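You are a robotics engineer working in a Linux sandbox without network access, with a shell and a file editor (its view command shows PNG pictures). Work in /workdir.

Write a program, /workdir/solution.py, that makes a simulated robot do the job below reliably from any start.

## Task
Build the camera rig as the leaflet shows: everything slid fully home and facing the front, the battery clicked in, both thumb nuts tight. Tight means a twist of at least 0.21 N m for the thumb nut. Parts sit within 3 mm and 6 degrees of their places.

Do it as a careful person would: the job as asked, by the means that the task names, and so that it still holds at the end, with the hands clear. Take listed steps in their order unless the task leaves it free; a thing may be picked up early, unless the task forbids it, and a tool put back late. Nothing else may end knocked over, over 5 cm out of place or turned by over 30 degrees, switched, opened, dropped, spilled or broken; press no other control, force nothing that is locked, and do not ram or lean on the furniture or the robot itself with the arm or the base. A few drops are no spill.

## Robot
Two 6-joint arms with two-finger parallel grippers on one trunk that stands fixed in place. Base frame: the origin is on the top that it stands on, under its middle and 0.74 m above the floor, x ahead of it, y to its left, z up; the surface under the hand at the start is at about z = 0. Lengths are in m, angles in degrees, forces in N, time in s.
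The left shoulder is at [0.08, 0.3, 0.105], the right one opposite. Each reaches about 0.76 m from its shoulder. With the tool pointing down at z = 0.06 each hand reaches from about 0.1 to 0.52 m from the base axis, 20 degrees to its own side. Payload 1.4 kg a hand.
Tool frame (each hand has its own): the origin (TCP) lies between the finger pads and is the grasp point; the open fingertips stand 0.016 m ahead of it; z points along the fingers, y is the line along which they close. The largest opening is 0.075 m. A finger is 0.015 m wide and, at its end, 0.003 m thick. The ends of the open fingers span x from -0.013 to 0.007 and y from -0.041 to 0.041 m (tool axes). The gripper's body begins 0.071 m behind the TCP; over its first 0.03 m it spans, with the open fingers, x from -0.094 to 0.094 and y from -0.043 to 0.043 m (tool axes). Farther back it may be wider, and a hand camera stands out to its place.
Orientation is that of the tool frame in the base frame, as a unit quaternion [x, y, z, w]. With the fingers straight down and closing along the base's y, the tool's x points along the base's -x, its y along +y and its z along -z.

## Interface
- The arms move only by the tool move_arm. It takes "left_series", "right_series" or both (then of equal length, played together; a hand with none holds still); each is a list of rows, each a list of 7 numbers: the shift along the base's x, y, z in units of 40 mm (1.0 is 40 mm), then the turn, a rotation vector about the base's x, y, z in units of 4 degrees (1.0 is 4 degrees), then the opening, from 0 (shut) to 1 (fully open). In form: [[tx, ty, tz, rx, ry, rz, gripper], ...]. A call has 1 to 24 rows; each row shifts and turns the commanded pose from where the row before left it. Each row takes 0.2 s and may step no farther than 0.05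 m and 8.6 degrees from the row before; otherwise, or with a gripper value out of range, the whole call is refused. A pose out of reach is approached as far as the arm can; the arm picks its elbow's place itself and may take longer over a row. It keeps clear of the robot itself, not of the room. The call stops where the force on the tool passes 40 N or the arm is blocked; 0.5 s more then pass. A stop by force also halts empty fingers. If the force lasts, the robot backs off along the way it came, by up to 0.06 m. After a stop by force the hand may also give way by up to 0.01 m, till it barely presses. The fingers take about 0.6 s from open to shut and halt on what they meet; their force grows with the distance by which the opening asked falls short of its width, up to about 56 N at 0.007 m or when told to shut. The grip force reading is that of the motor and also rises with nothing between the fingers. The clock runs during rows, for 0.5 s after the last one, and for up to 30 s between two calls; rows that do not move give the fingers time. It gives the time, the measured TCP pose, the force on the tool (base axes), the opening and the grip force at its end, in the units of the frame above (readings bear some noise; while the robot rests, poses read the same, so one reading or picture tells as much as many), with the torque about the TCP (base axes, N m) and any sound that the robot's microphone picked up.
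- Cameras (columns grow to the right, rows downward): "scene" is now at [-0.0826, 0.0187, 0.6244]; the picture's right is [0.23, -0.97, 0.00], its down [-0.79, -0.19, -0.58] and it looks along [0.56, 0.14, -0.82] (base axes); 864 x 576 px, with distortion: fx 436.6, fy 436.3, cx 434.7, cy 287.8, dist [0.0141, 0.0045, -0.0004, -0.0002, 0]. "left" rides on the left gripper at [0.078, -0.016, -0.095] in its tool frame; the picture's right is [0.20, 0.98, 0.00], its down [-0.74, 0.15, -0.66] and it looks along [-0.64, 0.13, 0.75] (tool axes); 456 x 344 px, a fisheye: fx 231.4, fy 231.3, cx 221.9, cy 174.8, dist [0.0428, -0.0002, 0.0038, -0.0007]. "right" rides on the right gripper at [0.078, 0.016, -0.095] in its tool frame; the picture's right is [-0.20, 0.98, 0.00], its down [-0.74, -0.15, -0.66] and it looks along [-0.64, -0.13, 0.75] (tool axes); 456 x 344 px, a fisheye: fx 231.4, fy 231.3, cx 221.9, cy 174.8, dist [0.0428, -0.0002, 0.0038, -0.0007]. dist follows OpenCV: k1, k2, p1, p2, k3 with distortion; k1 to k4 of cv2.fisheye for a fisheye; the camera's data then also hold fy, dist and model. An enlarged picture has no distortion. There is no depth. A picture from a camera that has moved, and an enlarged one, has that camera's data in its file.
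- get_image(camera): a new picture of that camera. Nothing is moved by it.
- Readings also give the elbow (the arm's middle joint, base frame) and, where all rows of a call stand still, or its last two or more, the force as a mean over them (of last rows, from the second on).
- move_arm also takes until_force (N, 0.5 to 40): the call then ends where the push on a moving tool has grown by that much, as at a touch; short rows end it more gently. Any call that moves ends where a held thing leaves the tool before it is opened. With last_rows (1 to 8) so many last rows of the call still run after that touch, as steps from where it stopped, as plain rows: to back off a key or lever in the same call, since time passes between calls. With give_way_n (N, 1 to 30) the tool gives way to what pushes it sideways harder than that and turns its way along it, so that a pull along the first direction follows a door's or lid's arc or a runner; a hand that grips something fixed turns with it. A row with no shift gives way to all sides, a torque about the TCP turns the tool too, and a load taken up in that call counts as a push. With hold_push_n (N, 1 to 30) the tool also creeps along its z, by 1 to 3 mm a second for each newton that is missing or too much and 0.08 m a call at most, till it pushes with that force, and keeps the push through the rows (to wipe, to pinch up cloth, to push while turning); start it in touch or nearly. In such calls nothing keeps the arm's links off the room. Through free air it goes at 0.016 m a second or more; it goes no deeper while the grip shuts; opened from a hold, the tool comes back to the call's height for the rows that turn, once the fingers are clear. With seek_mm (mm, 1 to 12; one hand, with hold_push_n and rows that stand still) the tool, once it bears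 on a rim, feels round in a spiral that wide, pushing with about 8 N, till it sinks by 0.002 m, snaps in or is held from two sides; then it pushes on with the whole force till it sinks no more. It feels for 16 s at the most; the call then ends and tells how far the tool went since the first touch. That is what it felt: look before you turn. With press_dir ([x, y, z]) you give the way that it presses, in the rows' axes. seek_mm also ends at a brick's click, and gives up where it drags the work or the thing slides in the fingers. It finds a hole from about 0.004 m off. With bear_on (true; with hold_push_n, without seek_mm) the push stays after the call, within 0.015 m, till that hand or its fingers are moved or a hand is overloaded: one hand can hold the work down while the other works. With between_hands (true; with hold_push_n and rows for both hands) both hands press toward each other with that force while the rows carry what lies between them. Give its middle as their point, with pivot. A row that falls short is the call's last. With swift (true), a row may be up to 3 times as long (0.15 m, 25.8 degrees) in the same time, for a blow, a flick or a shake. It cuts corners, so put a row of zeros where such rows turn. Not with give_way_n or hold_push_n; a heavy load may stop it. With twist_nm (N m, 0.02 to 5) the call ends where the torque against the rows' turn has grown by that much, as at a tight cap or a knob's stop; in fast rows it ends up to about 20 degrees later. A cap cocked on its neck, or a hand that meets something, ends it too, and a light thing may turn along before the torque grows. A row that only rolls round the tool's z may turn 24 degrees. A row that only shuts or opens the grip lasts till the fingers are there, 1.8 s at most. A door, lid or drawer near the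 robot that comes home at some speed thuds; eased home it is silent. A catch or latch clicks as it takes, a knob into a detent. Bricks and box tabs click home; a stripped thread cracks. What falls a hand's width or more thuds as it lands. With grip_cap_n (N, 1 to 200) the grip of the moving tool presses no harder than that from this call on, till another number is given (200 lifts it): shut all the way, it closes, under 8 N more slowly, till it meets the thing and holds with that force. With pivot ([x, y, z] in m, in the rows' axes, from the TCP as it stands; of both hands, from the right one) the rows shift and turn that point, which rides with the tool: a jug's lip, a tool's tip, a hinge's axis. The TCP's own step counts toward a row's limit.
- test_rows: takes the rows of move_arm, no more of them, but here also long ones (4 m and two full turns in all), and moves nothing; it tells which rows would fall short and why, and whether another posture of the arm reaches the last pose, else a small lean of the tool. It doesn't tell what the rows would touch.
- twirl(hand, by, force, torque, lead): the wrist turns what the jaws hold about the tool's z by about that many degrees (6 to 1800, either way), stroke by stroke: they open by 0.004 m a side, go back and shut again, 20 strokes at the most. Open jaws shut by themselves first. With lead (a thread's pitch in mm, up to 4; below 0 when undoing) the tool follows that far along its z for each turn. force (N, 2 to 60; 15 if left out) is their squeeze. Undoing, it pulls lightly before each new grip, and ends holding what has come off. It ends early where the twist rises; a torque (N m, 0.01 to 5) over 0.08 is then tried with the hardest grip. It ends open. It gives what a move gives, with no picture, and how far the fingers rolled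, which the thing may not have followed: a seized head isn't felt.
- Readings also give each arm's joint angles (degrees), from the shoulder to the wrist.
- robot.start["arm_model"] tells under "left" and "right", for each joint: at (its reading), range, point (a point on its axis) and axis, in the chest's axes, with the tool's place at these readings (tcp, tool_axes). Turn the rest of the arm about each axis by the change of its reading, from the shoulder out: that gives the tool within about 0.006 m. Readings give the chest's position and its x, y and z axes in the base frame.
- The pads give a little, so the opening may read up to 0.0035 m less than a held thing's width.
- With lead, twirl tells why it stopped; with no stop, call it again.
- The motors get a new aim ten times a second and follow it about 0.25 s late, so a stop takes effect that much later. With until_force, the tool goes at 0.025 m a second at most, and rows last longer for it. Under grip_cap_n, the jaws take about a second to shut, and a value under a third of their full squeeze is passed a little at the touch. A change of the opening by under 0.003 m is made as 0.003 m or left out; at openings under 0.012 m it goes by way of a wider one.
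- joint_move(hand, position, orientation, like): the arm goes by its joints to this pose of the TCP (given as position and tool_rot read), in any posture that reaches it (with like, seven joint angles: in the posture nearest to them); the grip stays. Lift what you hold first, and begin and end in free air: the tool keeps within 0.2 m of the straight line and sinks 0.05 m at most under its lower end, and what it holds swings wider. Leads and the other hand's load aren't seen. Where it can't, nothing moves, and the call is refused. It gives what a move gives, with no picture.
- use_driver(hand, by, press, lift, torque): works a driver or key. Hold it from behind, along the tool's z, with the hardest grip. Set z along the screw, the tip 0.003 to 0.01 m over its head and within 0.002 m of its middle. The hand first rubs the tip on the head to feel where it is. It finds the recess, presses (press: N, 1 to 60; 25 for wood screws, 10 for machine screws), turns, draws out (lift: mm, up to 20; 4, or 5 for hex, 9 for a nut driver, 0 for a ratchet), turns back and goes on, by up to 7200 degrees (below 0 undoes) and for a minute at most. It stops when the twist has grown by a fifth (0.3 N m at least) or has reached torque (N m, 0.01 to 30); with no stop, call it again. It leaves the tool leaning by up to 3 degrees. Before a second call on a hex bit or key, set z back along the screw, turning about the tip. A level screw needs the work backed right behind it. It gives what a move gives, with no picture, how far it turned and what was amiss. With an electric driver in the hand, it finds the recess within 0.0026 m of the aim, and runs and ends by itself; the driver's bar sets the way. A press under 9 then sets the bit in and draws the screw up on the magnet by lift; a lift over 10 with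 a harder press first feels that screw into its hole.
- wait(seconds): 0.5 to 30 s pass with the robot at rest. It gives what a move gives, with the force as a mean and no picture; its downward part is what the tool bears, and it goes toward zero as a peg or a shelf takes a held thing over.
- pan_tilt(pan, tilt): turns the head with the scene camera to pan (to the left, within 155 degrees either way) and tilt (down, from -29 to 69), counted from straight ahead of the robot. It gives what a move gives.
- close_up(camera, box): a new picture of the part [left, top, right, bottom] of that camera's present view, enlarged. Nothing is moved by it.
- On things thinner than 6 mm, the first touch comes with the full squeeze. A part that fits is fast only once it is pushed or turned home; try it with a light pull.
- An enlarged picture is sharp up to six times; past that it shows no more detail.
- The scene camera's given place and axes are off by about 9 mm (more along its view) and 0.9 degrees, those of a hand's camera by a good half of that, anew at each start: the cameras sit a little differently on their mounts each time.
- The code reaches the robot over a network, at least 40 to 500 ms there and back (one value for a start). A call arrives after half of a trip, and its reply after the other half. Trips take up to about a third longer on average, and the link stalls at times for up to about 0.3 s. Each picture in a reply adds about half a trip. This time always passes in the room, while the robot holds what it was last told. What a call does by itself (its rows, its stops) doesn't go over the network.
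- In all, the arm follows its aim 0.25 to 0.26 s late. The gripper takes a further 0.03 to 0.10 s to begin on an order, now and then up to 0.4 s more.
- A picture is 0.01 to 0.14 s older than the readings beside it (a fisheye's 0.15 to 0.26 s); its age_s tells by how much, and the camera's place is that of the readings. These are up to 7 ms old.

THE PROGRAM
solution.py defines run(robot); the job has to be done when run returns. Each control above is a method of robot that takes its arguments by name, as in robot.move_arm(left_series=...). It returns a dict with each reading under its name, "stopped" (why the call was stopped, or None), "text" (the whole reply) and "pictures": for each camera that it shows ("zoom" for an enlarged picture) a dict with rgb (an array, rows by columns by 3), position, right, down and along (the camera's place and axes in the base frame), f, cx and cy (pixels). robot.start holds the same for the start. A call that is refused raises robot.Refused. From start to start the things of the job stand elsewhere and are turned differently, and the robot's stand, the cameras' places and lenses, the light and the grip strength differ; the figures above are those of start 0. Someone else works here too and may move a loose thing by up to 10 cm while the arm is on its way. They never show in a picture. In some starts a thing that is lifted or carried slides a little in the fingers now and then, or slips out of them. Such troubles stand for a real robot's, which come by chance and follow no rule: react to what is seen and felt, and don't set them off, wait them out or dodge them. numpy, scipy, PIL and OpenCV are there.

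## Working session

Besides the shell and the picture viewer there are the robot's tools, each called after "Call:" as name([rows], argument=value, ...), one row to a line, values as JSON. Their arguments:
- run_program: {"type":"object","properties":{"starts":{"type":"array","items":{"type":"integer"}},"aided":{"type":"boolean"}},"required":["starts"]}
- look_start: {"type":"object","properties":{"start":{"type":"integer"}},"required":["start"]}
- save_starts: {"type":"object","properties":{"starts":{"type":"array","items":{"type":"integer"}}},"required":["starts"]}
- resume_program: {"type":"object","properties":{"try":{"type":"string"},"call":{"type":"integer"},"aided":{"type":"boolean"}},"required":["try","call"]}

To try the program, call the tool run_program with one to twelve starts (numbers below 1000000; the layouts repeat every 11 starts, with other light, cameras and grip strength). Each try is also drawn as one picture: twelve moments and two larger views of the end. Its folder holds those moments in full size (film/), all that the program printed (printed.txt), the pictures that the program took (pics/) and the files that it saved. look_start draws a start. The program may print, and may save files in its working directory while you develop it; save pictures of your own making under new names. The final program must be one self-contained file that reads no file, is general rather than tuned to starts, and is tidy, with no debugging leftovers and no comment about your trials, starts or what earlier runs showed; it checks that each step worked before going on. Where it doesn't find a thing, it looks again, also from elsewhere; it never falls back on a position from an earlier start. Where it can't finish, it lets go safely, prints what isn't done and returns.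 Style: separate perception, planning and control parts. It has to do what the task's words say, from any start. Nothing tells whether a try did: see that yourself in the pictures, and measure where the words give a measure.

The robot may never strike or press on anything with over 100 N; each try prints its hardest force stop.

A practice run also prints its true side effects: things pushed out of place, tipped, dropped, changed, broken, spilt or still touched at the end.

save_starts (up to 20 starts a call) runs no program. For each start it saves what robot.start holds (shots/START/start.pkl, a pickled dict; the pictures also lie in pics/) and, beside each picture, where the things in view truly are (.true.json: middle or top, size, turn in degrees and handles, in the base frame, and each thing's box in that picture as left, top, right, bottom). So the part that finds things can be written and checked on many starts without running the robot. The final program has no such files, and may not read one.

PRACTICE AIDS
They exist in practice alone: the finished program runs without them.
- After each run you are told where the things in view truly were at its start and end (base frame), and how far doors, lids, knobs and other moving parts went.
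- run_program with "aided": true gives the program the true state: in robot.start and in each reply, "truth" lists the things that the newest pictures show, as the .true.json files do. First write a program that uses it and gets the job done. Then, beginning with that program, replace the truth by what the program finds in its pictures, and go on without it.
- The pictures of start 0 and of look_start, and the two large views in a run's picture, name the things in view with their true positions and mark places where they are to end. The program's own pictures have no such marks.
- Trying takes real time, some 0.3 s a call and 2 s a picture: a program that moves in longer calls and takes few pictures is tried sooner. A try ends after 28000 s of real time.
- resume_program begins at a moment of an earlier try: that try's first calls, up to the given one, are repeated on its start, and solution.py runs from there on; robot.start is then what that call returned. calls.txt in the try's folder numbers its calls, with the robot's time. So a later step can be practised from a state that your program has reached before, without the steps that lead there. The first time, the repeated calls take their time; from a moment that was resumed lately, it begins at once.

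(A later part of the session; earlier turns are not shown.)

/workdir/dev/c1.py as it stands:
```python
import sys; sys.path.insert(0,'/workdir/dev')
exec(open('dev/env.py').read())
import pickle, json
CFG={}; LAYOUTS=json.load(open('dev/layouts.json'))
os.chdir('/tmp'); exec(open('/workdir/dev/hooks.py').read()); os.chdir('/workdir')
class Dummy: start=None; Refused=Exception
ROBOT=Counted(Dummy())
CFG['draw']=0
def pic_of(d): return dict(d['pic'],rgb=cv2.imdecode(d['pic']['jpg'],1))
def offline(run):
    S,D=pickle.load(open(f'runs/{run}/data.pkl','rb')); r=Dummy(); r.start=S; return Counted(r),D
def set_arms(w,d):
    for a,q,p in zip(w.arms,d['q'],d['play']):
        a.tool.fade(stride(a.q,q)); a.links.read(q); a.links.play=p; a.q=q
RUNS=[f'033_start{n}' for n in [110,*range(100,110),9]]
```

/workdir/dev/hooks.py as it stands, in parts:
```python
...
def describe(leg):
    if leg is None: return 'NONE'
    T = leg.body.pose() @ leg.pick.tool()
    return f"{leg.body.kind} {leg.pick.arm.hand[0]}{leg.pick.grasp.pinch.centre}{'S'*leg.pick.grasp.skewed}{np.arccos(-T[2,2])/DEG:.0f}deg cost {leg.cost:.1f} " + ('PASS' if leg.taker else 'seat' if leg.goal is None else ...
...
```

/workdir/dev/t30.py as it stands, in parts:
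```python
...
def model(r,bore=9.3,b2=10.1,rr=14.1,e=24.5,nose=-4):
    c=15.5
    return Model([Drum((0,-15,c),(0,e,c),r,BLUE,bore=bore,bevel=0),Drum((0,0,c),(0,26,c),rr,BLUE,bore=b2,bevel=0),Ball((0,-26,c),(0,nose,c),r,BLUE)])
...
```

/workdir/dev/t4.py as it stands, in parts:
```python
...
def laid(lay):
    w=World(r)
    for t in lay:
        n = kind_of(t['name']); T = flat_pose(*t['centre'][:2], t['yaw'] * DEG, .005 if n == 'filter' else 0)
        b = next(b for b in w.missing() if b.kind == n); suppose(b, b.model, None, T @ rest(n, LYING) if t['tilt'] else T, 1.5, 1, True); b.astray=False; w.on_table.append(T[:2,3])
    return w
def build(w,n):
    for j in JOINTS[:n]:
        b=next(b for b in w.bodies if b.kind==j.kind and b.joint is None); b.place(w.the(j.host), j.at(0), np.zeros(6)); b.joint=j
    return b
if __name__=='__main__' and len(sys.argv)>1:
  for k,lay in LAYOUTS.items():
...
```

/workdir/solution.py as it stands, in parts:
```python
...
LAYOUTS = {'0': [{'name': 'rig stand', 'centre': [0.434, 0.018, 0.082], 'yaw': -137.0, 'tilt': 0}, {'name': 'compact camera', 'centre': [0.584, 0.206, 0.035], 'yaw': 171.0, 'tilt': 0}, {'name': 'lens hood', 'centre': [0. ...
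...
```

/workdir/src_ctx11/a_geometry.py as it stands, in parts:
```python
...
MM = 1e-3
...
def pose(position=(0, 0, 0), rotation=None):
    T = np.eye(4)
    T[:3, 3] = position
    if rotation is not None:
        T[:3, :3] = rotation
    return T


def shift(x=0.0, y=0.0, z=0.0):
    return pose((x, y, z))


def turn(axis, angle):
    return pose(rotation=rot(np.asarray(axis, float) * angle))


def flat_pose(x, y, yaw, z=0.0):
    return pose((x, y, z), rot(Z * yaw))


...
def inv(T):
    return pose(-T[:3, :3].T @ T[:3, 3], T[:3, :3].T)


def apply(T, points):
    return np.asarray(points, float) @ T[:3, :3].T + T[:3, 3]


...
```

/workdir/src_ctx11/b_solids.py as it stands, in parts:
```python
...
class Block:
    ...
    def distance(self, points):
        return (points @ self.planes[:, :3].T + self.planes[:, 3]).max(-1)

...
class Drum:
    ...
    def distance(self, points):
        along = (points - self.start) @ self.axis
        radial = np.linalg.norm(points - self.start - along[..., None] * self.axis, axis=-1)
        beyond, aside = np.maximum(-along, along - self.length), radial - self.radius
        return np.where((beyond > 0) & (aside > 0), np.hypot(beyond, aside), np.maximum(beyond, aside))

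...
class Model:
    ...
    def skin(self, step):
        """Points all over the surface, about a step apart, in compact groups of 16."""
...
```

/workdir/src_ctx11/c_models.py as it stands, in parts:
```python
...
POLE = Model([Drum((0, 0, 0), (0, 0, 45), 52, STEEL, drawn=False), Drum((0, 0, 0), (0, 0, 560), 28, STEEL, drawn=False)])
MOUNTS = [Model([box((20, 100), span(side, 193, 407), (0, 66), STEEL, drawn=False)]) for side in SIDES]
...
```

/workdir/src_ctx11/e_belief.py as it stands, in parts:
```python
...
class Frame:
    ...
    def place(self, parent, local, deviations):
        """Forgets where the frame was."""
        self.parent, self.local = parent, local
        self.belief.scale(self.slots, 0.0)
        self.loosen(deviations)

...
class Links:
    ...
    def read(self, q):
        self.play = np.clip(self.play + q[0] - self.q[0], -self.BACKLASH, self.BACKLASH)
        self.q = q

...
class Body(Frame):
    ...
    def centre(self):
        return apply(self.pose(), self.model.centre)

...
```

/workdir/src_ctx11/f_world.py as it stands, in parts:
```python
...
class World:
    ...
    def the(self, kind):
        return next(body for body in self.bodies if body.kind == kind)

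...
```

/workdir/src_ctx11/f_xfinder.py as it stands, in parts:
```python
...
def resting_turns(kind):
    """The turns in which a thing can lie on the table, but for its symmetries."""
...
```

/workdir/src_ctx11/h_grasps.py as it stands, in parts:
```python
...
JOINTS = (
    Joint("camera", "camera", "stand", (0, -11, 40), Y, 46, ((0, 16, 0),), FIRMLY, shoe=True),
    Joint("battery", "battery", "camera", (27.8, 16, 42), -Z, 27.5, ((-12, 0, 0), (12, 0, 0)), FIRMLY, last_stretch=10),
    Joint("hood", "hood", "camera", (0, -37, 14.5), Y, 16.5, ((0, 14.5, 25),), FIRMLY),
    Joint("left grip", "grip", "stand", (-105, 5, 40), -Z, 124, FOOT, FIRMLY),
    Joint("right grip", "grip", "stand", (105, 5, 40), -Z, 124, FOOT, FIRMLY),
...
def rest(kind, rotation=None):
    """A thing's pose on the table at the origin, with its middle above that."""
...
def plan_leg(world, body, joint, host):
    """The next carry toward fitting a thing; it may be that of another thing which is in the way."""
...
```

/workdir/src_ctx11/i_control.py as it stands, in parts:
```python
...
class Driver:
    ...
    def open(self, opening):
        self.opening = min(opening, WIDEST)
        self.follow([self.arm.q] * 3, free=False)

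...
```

```bash
cd /workdir/runs; for d in 073_*; do echo "== $d"; grep -E "TROUBLE|CRASH|FINISHED|text:" $d/log.txt | grep -v -E "click|snap" | cut -c1-170 | head -24; done; cat ../dev/lg.sh; cat ../dev/ed.py; cat ../dev/build.py
```

```text
== 073_start121
188 TROUBLE the fingers have missed the hood
416 TROUBLE the right grip does not go in
613 TROUBLE a pose is out of the left arm's reach
614 TROUBLE a pose is out of the left arm's reach
1175 TROUBLE the right arm was stopped: stopped in row 1 (right hand): the held thing left the tool; the commanded pose is now the measured one
1197 TROUBLE the right arm was stopped: stopped in row 2 (right hand): the held thing left the tool; the commanded pose is now the measured one
1238 TROUBLE the right arm was stopped: stopped in row 1 (right hand): the held thing left the tool; the commanded pose is now the measured one
1265 TROUBLE the right arm was stopped: stopped in row 1 (right hand): the held thing left the tool; the commanded pose is now the measured one
1294 TROUBLE the right arm was stopped: stopped in row 6 (right hand): the held thing left the tool; the commanded pose is now the measured one
1323 TROUBLE the windshield does not lie in the fingers as it should
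1324 TROUBLE the windshield has slipped
1367 TROUBLE the right arm was stopped: stopped in row 2 (right hand): the held thing left the tool; the commanded pose is now the measured one
1367 FINISHED ['camera', 'battery', 'hood', 'left grip', 'right grip', 'top bar', 'left nut', 'right nut', 'light', 'microphone', 'filter'] cpu 155 14:00:59
== 073_start122
147 TROUBLE the right arm has met something
149 TROUBLE the right arm has met something
152 TROUBLE the right arm has met something
153 TROUBLE the right arm has met something
154 TROUBLE the right arm has met something
155 TROUBLE the right arm has met something
156 TROUBLE the right arm has met something
157 TROUBLE the right arm has met something
158 TROUBLE the right arm has met something
159 TROUBLE the right arm has met something
160 TROUBLE the right arm has met something
160 FINISHED [] cpu 50 13:23:15
== 073_start123
131 TROUBLE the left arm was stopped: stopped in row 4 (left hand): the held thing left the tool; the commanded pose is now the measured one
197 TROUBLE the battery does not sit as it should
197 TROUBLE the battery does not sit as it should
197 TROUBLE the battery does not sit as it should
197 TROUBLE the battery does not sit as it should
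197 TROUBLE the battery does not sit as it should
197 TROUBLE the battery does not sit as it should
197 TROUBLE the battery does not sit as it should
199 FINISHED ['camera'] cpu 63 13:24:40
== 073_start124
178 TROUBLE the left arm was stopped: stopped in row 8 (left hand): the force on the tool passed its limit at 40 N (the readings are from after the stop); the commanded p
241 TROUBLE no grasp takes the grip to its seat
242 TROUBLE no grasp takes the grip to its seat
242 TROUBLE no grasp takes the grip to its seat
242 TROUBLE no grasp takes the grip to its seat
242 TROUBLE no grasp takes the grip to its seat
242 TROUBLE no grasp takes the grip to its seat
242 TROUBLE no grasp takes the grip to its seat
242 TROUBLE no grasp takes the grip to its seat
244 FINISHED ['camera', 'battery', 'hood'] cpu 64 13:25:24
== 073_start125
221 TROUBLE the left arm was stopped: stopped in row 6 (left hand): the force on the tool passed its limit at 40 N (the readings are from after the stop); the commanded p
831 TROUBLE the right arm was stopped: stopped in row 7 (right hand): the held thing left the tool; the commanded pose is now the measured one
841 TROUBLE no grasp takes the microphone to its seat
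841 TROUBLE no grasp takes the microphone to its seat
841 TROUBLE no grasp takes the microphone to its seat
841 TROUBLE no grasp takes the microphone to its seat
841 TROUBLE no grasp takes the microphone to its seat
841 TROUBLE no grasp takes the microphone to its seat
841 TROUBLE no grasp takes the microphone to its seat
843 FINISHED ['camera', 'battery', 'hood', 'left grip', 'right grip', 'top bar', 'left nut', 'right nut', 'light'] cpu 150 13:44:15
== 073_start128
83 TROUBLE the fingers do not get to the camera
146 TROUBLE the battery is not where it was
154 TROUBLE no grasp takes the battery to its seat
154 TROUBLE no grasp takes the battery to its seat
154 TROUBLE no grasp takes the battery to its seat
154 TROUBLE no grasp takes the battery to its seat
154 TROUBLE no grasp takes the battery to its seat
154 TROUBLE no grasp takes the battery to its seat
154 TROUBLE no grasp takes the battery to its seat
156 FINISHED ['camera'] cpu 90 13:24:29
== 073_start130
162 TROUBLE the left arm was stopped: stopped in row 7 (left hand): the force on the tool passed its limit at 40 N (the readings are from after the stop); the commanded p
820 TROUBLE the left arm was stopped: stopped in row 17 (left hand): the held thing left the tool; the commanded pose is now the measured one
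1087 FINISHED ['camera', 'battery', 'hood', 'left grip', 'right grip', 'top bar', 'left nut', 'right nut', 'light', 'microphone', 'filter', 'windshield'] cpu 129 13:53:33
== 073_start131
208 TROUBLE the left arm was stopped: stopped in row 7 (left hand): the force on the tool passed its limit at 40 N (the readings are from after the stop); the commanded p
839 TROUBLE the left arm was stopped: stopped in row 7 (left hand): the held thing left the tool; the commanded pose is now the measured one
932 TROUBLE the left arm was stopped: stopped in row 18 (left hand): the held thing left the tool; the commanded pose is now the measured one
970 TROUBLE the windshield does not lie in the fingers as it should
971 TROUBLE the windshield has slipped
1007 TROUBLE the right arm was stopped: stopped in row 24 (right hand): the held thing left the tool; the commanded pose is now the measured one
1036 TROUBLE the right arm was stopped: stopped in row 6 (right hand): the held thing left the tool; the commanded pose is now the measured one
1060 TROUBLE the right arm was stopped: stopped in row 1 (right hand): the held thing left the tool; the commanded pose is now the measured one
1098 TROUBLE the right arm was stopped: stopped in row 3 (right hand): the held thing left the tool; the commanded pose is now the measured one
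1126 TROUBLE the right arm was stopped: stopped in row 22 (right hand): the held thing left the tool; the commanded pose is now the measured one
1176 TROUBLE the right arm was stopped: stopped in row 9 (right hand): the held thing left the tool; the commanded pose is now the measured one
1202 FINISHED ['camera', 'battery', 'hood', 'left grip', 'right grip', 'top bar', 'left nut', 'right nut', 'light', 'microphone', 'filter', 'windshield'] cpu 140 13:54:52
#!/bin/bash
for r in runs/$1*; do echo $r; grep -vE "  see.*([^DE]|D )$|SAVED|check_load|  reach|seize|slide_to${2:+|$2}" $r/log.txt | sed -E 's/ +/ /g' | cut -c1-150; done
def _fn(fn): return fn if '/' in fn else f'src/{fn}.py'
def sub(fn, *pairs):
    fn=_fn(fn); s=open(fn).read()
    for a,b in zip(pairs[::2],pairs[1::2]):
        assert s.count(a)==1,(fn,s.count(a),a)
        s=s.replace(a,b)
    open(fn,'w').write(s)
def cut(fn,a,b,new):
    fn=_fn(fn); s=open(fn).read(); i=s.index(a); j=s.index(b,i) if b else len(s)
    open(fn,'w').write(s[:i]+new+s[j:])
import sys,glob,json
main=sys.argv[1]; cfg=dict(a.split('=',1) for a in sys.argv[2:])
for k,v in cfg.items():
    try: cfg[k]=eval(v)
    except Exception: pass
s=''.join(open(f).read() for f in sorted(glob.glob('src/*.py')))
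s+='\nCFG = '+repr(cfg)+'\nLAYOUTS = '+repr(json.load(open('dev/layouts.json')))+'\n'+open('dev/hooks.py').read()+open(main).read()
compile(s,'solution.py','exec'); open('solution.py','w').write(s)
```

```bash
cd /workdir; cat > dev/t40.py <<'E'
# planner coverage: tumbled and moved parts.  usage: t40.py kinds n_samples mode
exec(open('/workdir/dev/t4.py').read().split("if __name__")[0])
kinds=sys.argv[1].split(','); N=int(sys.argv[2]); mode=sys.argv[3] if len(sys.argv)>3 else 'tumble'
rng=np.random.default_rng(int(sys.argv[4]) if len(sys.argv)>4 else 0)
def scene(kind, R, move):
    for _ in range(200):
        k=rng.choice(list(LAYOUTS)); w=laid(LAYOUTS[k])
        n=rng.choice([i for i,j in enumerate(JOINTS) if j.kind==kind]); j=JOINTS[n]
        if n: build(w,n)
        b=rng.choice([b for b in w.bodies if b.kind==kind and b.joint is None]); c=b.centre()
        a=rng.uniform(0,7); d=move*np.sqrt(rng.uniform())*np.array([np.cos(a),np.sin(a)])
        T=flat_pose(*(c[:2]+d),rng.uniform(0,7))@rest(kind,R) if R is not None else shift(*d)@pose(c)@turn(Z,rng.uniform(-.5,.5))@pose(-c)@b.pose()
        pts=apply(T,b.model.skin(7*MM).reshape(-1,3))
        if min(o.model.distance(apply(inv(o.pose()),pts)).min() for o in w.bodies if o is not b)<3*MM: continue
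        if min(m.distance(pts).min() for m in MOUNTS+[POLE])<3*MM: continue
        b.place(None,T,np.zeros(6)); b.tumbled=R is not None
        return k,w,b,j
def simulate(w,b,j):
    out=[]
    for _ in range(7):
        leg=plan_leg(w,b,j,w.the(j.host)); out.append(describe(leg))
        if leg is None or leg.seat_symmetry is not None: break
        leg.body.place(None,leg.goal,np.zeros(6))
    return out
for kind in kinds:
    for i,R in enumerate(resting_turns(kind) if mode=='tumble' else [None]):
        for s in range(N):
            k,w,b,j=scene(kind,R,0.04 if mode=='tumble' else 0.1); c=b.centre(); t0=time.time()
            reach=min(np.linalg.norm((c-a.kinematics.base)[:2]) for a in w.arms)
            out=simulate(w,b,j)
            if mode=='tumble' or out[-1]=='NONE' or len(out)>2: print(kind,i,None if R is None else (-R[2]).round(1),'L',k,f'r{reach:.2f}',' | '.join(o.replace(kind+' ','') for o in out),f'{time.time()-t0:.0f}s',flush=True)
E
(timeout 560 python3 dev/t40.py camera,battery,hood,grip,bar 1 > /tmp/a.txt 2>&1 &  timeout 560 python3 dev/t40.py nut,light,microphone,filter,windshield 1 > /tmp/b.txt 2>&1; wait); cat /tmp/a.txt /tmp/b.txt | cut -c1-200
```

```text
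camera 0 [0. 1. 0.] L 9 r0.51 l(0, -15, 39.5)31deg cost 1.9 seat 2s
camera 1 [ 0. -0.  1.] L 7 r0.62 NONE 0s
camera 2 [-0. -0. -1.] L 10 r0.54 l(-38, 16, 60)30deg cost 5.6 put [0.58 0.23] | l(0, -15, 39.5)40deg cost 1.2 seat 0s
camera 3 [ 0.  -0.5 -0.9] L 8 r0.39 r(-38, 16, 60)42deg cost 4.8 seat 0s
camera 4 [ 0.8 -0.7 -0. ] L 8 r0.35 l(-38, 16, 60)61deg cost 6.0 put [0.28 0.07] | r(0, -15, 39.5)40deg cost 1.1 seat 0s
camera 5 [-0.8 -0.7 -0. ] L 8 r0.36 r(38, 16, 60)68deg cost 6.4 put [0.28 0.08] | r(0, -15, 39.5)40deg cost 1.1 seat 0s
camera 6 [ 0.6 -0.7 -0.3] L 0 r0.53 l(-38, 16, 60)54deg cost 5.6 put [0.35 0.25] | l(0, -15, 39.5)50deg cost 0.9 seat 0s
camera 7 [-0. -1. -0.] L 4 r0.55 l(-38, 16, 60)90deg cost 9.0 put [0.25 0.3 ] | l(0, -15, 39.5)50deg cost 0.9 seat 6s
camera 8 [-0.6 -0.7 -0.3] L 7 r0.60 NONE 0s
camera 9 [ 0.6 -0.7  0.3] L 4 r0.51 NONE 0s
camera 10 [ 1. -0. -0.] L 3 r0.53 l(-38, 16, 60)40deg cost 5.7 put [0.58 0.3 ] | l(0, -15, 39.5)50deg cost 0.9 seat 0s
camera 11 [-0.6 -0.7  0.3] L 7 r0.58 NONE 2s
camera 12 [-1. -0. -0.] L 6 r0.49 l(38, 16, 60)60deg cost 9.5 put [0.57 0.32] | l(38, 16, 60)30deg cost 4.6 seat 0s
battery 0 [-0. -1. -0.] L 4 r0.45 l(0, 0, 21)0deg cost 5.9 put [0.11 0.09] | l(0, 0, 37.5)20deg cost 2.3 seat 3s
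battery 1 [ 1. -0. -0.] L 9 r0.32 l(0, 0, 37)30deg cost 5.3 put [0.2  0.05] | l(0, 0, 37.5)20deg cost 0.2 seat 2s
battery 2 [ 0. -0.  1.] L 9 r0.32 l(0, 0, 21)20deg cost 5.1 PASS 2s
battery 3 [-0. -0. -1.] L 4 r0.43 l(0, 0, 37.5)20deg cost 0.2 seat 0s
hood 0 [ 0.  1. -0.] L 6 r0.49 l(0, 0, 38)40deg cost 5.6 put [0.17 0.1 ] | l(0, 0, 25)50deg cost 1.0 seat 1s
hood 1 [-0. -1. -0.] L 6 r0.52 l(0, 0, 38)50deg cost 6.0 put [0.45 0.43] | l(0, 0, 25)20deg cost 1.8 seat 1s
hood 2 [ 0. -0.  1.] L 5 r0.40 l(0, 0, 25)50deg cost 1.1 seat 0s
hood 3 [-1. -0. -0.] L 6 r0.47 l(-26, 0, 38)50deg cost 5.8 put [0.17 0.1 ] | l(0, 0, 25)50deg cost 1.0 seat 0s
grip 0 [ 0.  1. -0.] L 3 r0.26 l(0, 0, 89)18deg cost 4.2 seat 1s
grip 1 [-0. -0. -1.] L 4 r0.69 l(0, 0, 89)70deg cost 3.5 seat 0s
grip 2 [ 0. -0.  1.] L 5 r0.59 l(0, 0, 48)40deg cost 5.6 PASS 1s
bar 0 [-0. -0. -1.] L 7 r0.32 l(0, 11, 7.5)0deg cost 4.6 put [0.25 0.33] | l(45, -16, 7.5)30deg cost 1.9 seat 1s
bar 1 [ 0. -0.  1.] L 1 r0.18 l(0, 11, 7.5)0deg cost 4.9 PASS 0s
bar 2 [ 0.  1. -0.] L 9 r0.29 l(-45, -16, 7.5)10deg cost 2.6 seat 0s
bar 3 [-0. -1. -0.] L 2 r0.35 NONE 2s
bar 4 [ 1. -0. -0.] L 5 r0.17 NONE 3s
bar 5 [-1. -0. -0.] L 1 r0.19 r(0, 11, 7.5)80deg cost 5.7 PASS 0s
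nut 0 [ 0. -0.  1.] L 9 r0.24 NONE 2s
nut 1 [-0. -0. -1.] L 1 r0.37 l(0, 0, 11)30deg cost 1.2 seat 3s
nut 2 [ 0.6  0.4 -0.7] L 6 r0.26 l(0, 0, 11)27deg cost 2.6 seat 1s
nut 3 [ 0.9  0.5 -0. ] L 4 r0.27 l(0, 0, 11)45deg cost 1.4 seat 1s
light 0 [-0. -1. -0.] L 0 r0.19 l(0, 0, 45)40deg cost 5.8 put [0.32 0.33] | l(0, 0, 30)30deg cost 1.4 seat 1s
light 1 [ 0.  1. -0.] L 9 r0.19 l(0, 0, 30)0deg cost 0.2 seat 0s
light 2 [ 0. -0.  1.] L 5 r0.49 r(-25, 0, 48)40deg cost 7.5 PASS 0s
light 3 [ 1. -0. -0.] L 7 r0.21 l(-25, 0, 48)30deg cost 10.0 PASS 0s
light 4 [-1. -0. -0.] L 9 r0.19 NONE 0s
light 5 [ 0.6 -0.  -0.8] L 7 r0.17 r(-25, 0, 48)20deg cost 5.1 put [ 0.12 -0.1 ] | l(0, 0, 30)50deg cost 1.0 seat 0s
light 6 [-0.6 -0.  -0.8] L 7 r0.19 l(0, 0, 45)41deg cost 3.7 put [0.15 0.  ] | l(0, 0, 30)50deg cost 1.0 seat 0s
light 7 [-0. -0. -1.] L 9 r0.20 l(0, 0, 30)50deg cost 1.0 seat 0s
microphone 0 [-1.  -0.  -0.1] L 8 r0.62 NONE 6s
microphone 1 [ 1.  -0.  -0.1] L 4 r0.37 NONE 4s
microphone 2 [-0.5 -0.   0.9] L 3 r0.27 NONE 6s
microphone 3 [ 0.5 -0.   0.9] L 2 r0.28 NONE 6s
microphone 4 [ 0. -0.  1.] L 7 r0.29 r(0, 6.4, 34)0deg cost 4.9 PASS 0s
microphone 5 [-0.  -0.6 -0.8] L 2 r0.29 l(0, 6.4, 34)4deg cost 3.2 put [0.35 0.45] | l(0, 6.4, 34)40deg cost 1.1 seat 0s
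microphone 6 [-0. -0. -1.] L 9 r0.16 l(0, 6.4, 34)50deg cost 1.9 seat 0s
microphone 7 [ 0.   0.7 -0.7] L 7 r0.30 l(0, 6.4, 34)23deg cost 3.1 put [ 0.17 -0.05] | l(0, 6.4, 34)50deg cost 0.9 seat 0s
microphone 8 [ 0.  1. -0.] L 4 r0.37 r(0, 6.4, 34)50deg cost 3.7 put [ 0.25 -0.22] | l(0, 6.4, 34)50deg cost 0.9 seat 0s
microphone 9 [-0. -1. -0.] L 4 r0.31 r(0, 6.4, 34)0deg cost 4.4 PASS 0s
Traceback (most recent call last):
  File "/workdir/dev/t40.py", line 28, in <module>
    k,w,b,j=scene(kind,R,0.04 if mode=='tumble' else 0.1); c=b.centre(); t0=time.time()
    ^^^^^^^
TypeError: cannot unpack non-iterable NoneType object
```

```bash
cd /workdir/runs; for d in $(ls -d 0[4-7]*); do [ -f $d/log.txt ] && awk -v d=$d '/=====/{s=$3" "$4} /left the tool|has slipped|does not lie/{ if (s !~ /windshield/) print d, s, $1, $3,$4,$5,$6,$7,$8,$9,$10,$11}' $d/log.txt; done | cut -c1-130 | head -50; grep -B12 -A14 "^131 TROUBLE" 073_start123/log.txt | cut -c1-170
```

```text
047_start105  852 the left arm was stopped: stopped in row 3
073_start123 battery cpu 131 the left arm was stopped: stopped in row 4
073_start125 microphone cpu 831 the right arm was stopped: stopped in row 7
073_start130 right nut 820 the left arm was stopped: stopped in row 17
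073_start131 microphone cpu 839 the left arm was stopped: stopped in row 7
117 ===== battery cpu 45 13:22:48
117   plan_leg battery l(0, 0, 37.5)20deg cost 6.4 put [0.12 0.13]
120      see l stand 1.18 817mm [-0.1 -1.7 -0.6 0.0 -0.0 0.0] 
120      see l battery 0.96 360mm [-0.7 -0.6 0.3 -0.3 0.1 0.2] 
120      see l hood 1.13 616mm [0.5 0.0 -0.5 0.1 -0.2 0.3] 
120   overlook True
122      see l battery 1.16 285mm [0.1 3.2 -0.1 1.8 0.1 0.3] 
124      see l battery 1.18 280mm [-0.9 0.9 0.3 1.2 0.1 0.2] 
127   reach [0.4 0.5 0.4 -0.2 0.3 -0.2]
128   seize 33.6/34 35.6
130      see l battery 1.18 284mm [-0.2 -1.6 -0.2 -1.5 -0.2 0.5] 
130   check_load [0.4 -0.1 1.2 0.3 -1.3 -0.1]
131 TROUBLE the left arm was stopped: stopped in row 4 (left hand): the held thing left the tool; the commanded pose is now the measured one
131    SEND from [4.0, 58.0, 37.0, 66.0, -7.0, 20.0] to [-77.0, -17.0, 135.0, 65.0, -22.0, 106.0] 59 at [5.0, 53.0, 30.0, 75.0, -7.0, 21.0] [-3.6  0.5 -1.5]
131 ===== battery cpu 50 13:23:08
133   go_to_lookout 40 left [0.52 0.33 0.18]
134      see l hood 1.11 687mm [0.8 0.8 -0.5 0.0 -0.2 0.3] 
134      see l grip 1.02 352mm [4.5 -0.9 -0.5 -0.1 0.0 0.1] WIDE
135   recall battery False
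136   trials l battery [T14/1 g0.69 f1.17 e32] [R14/179 g0.69 f0.68 e2]
136   accept battery T14/4 cert 16 [0.59 0.33 0.01]
136   search left missing [] cpu 53
137   go_to_lookout 36 left [0.53 0.44 0.19]
138      see l bar 1.20 1001mm [-0.8 1.7 2.2 0.2 0.3 -0.0] 
139      see l battery 1.08 365mm [1.2 2.0 1.3 0.6 -2.0 -1.3] 
139   bear_out battery ok
139      see l hood 0.91 152mm [-5.0 -0.5 -0.3 -0.1 -0.2 0.3] WIDE
```

```bash
cd /workdir/runs; awk '$1>=142 && $1<=197' 073_start123/log.txt | grep -v "see .* \(stand\|holder\|filter\|grip\|bar\|nut\|light\|micro\|wind\|hood\|camera\)" | cut -c1-150 | head -60
```

```text
143      see l battery 1.23 285mm [1.2 1.4 -1.1 -0.4 0.3 -0.3] 
145      see l battery 1.24 283mm [-0.4 -0.4 -0.5 -0.5 0.0 -0.2] 
147   reach [1.0 0.5 -0.2 0.1 0.1 -0.2]
148   seize 33.3/34 35.4
150      see l battery 1.14 249mm [-0.1 0.8 1.0 0.6 0.3 -0.1] 
150   check_load [1.4 -0.0 -1.1 -0.2 0.6 -0.2]
154      see l battery 1.14 239mm [-0.1 0.5 0.5 0.3 -0.3 0.5] 
154   check_load [1.6 -0.1 -1.5 0.1 0.8 -0.1]
155      see s battery 1.01 82mm [-1.2 -0.6 0.2 -0.7 0.3 0.0] 
162      see l battery 1.15 284mm [0.3 -1.5 -0.5 -1.5 0.0 0.4] 
162   plan_leg battery l(0, 0, 37.5)30deg cost 2.5 seat
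165      see l battery 1.00 368mm [-1.6 -0.6 -2.4 0.2 0.1 0.1] 
165   overlook True
167      see l battery 1.03 292mm [-1.5 -0.2 -1.0 -0.1 0.2 0.5] 
169      see l battery 1.10 216mm [-0.1 0.3 -0.3 0.6 0.2 0.4] 
171   reach [-0.1 0.6 0.4 -0.1 -0.1 0.1]
172   seize 33.3/34 34.2
174      see l battery 0.77 189mm [-0.3 -12.8 8.0 -6.7 -0.0 0.1] WIDE
174   check_load [11.5 0.2 -4.1 0.0 6.8 0.1]
177      see l battery 0.85 231mm [-0.2 -17.6 -10.9 -30.8 0.3 0.1] WIDE
177   check_load [5.5 0.1 -12.5 0.2 -23.9 0.0]
178      see l battery 0.86 259mm [-0.0 0.7 -0.2 0.1 -0.1 0.1] 
179      see l battery 0.86 263mm [0.2 0.3 0.3 0.7 -0.3 -0.1] 
180      see s battery 0.29 219mm [-0.1 0.5 0.6 0.2 0.1 -0.5]  BAD
182      see l battery 0.82 204mm [0.0 -0.3 0.2 0.1 0.0 0.1] 
183      see s battery 0.59 262mm [-0.4 -1.8 -0.3 0.7 0.0 0.2] 
183   approach [[4.7, -2.1, 31.2], [4.7, -2.2, 31.3]] doubt [0.3 0.4 0.3 0.5 0.4 0.6]
188   home_in 0.39
189   goes_in 0 True [[0.5, 0.0, 20.8], [0.5, -0.0, 20.9]] [0. 0. 0.] w 33.0
190   slide_to     short 6.7 beside 0.6 turn 0.5 [ 2. -1.  2.]
192   advance short 7.2 beside 0.5 turn 0.5
193      see l battery 0.66 119mm [-0.0 -0.3 0.2 0.2 -0.0 -0.0] 
196      see l battery 1.07 60mm [-0.2 -1.4 -5.4 1.2 -0.5 0.8] 
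197      see s battery 1.03 235mm [-0.3 -4.9 -1.7 0.2 0.5 -0.5] 
197   sight battery True short -0.1 beside 5.8 turn 1.0
197 TROUBLE the battery does not sit as it should
197 ===== battery cpu 63 13:24:35
197 TROUBLE the battery does not sit as it should
197 ===== battery cpu 63 13:24:35
197 TROUBLE the battery does not sit as it should
197 ===== battery cpu 63 13:24:35
197 TROUBLE the battery does not sit as it should
197 ===== battery cpu 63 13:24:35
197 TROUBLE the battery does not sit as it should
197 ===== battery cpu 63 13:24:35
197 TROUBLE the battery does not sit as it should
197 ===== battery cpu 63 13:24:35
197 TROUBLE the battery does not sit as it should
```

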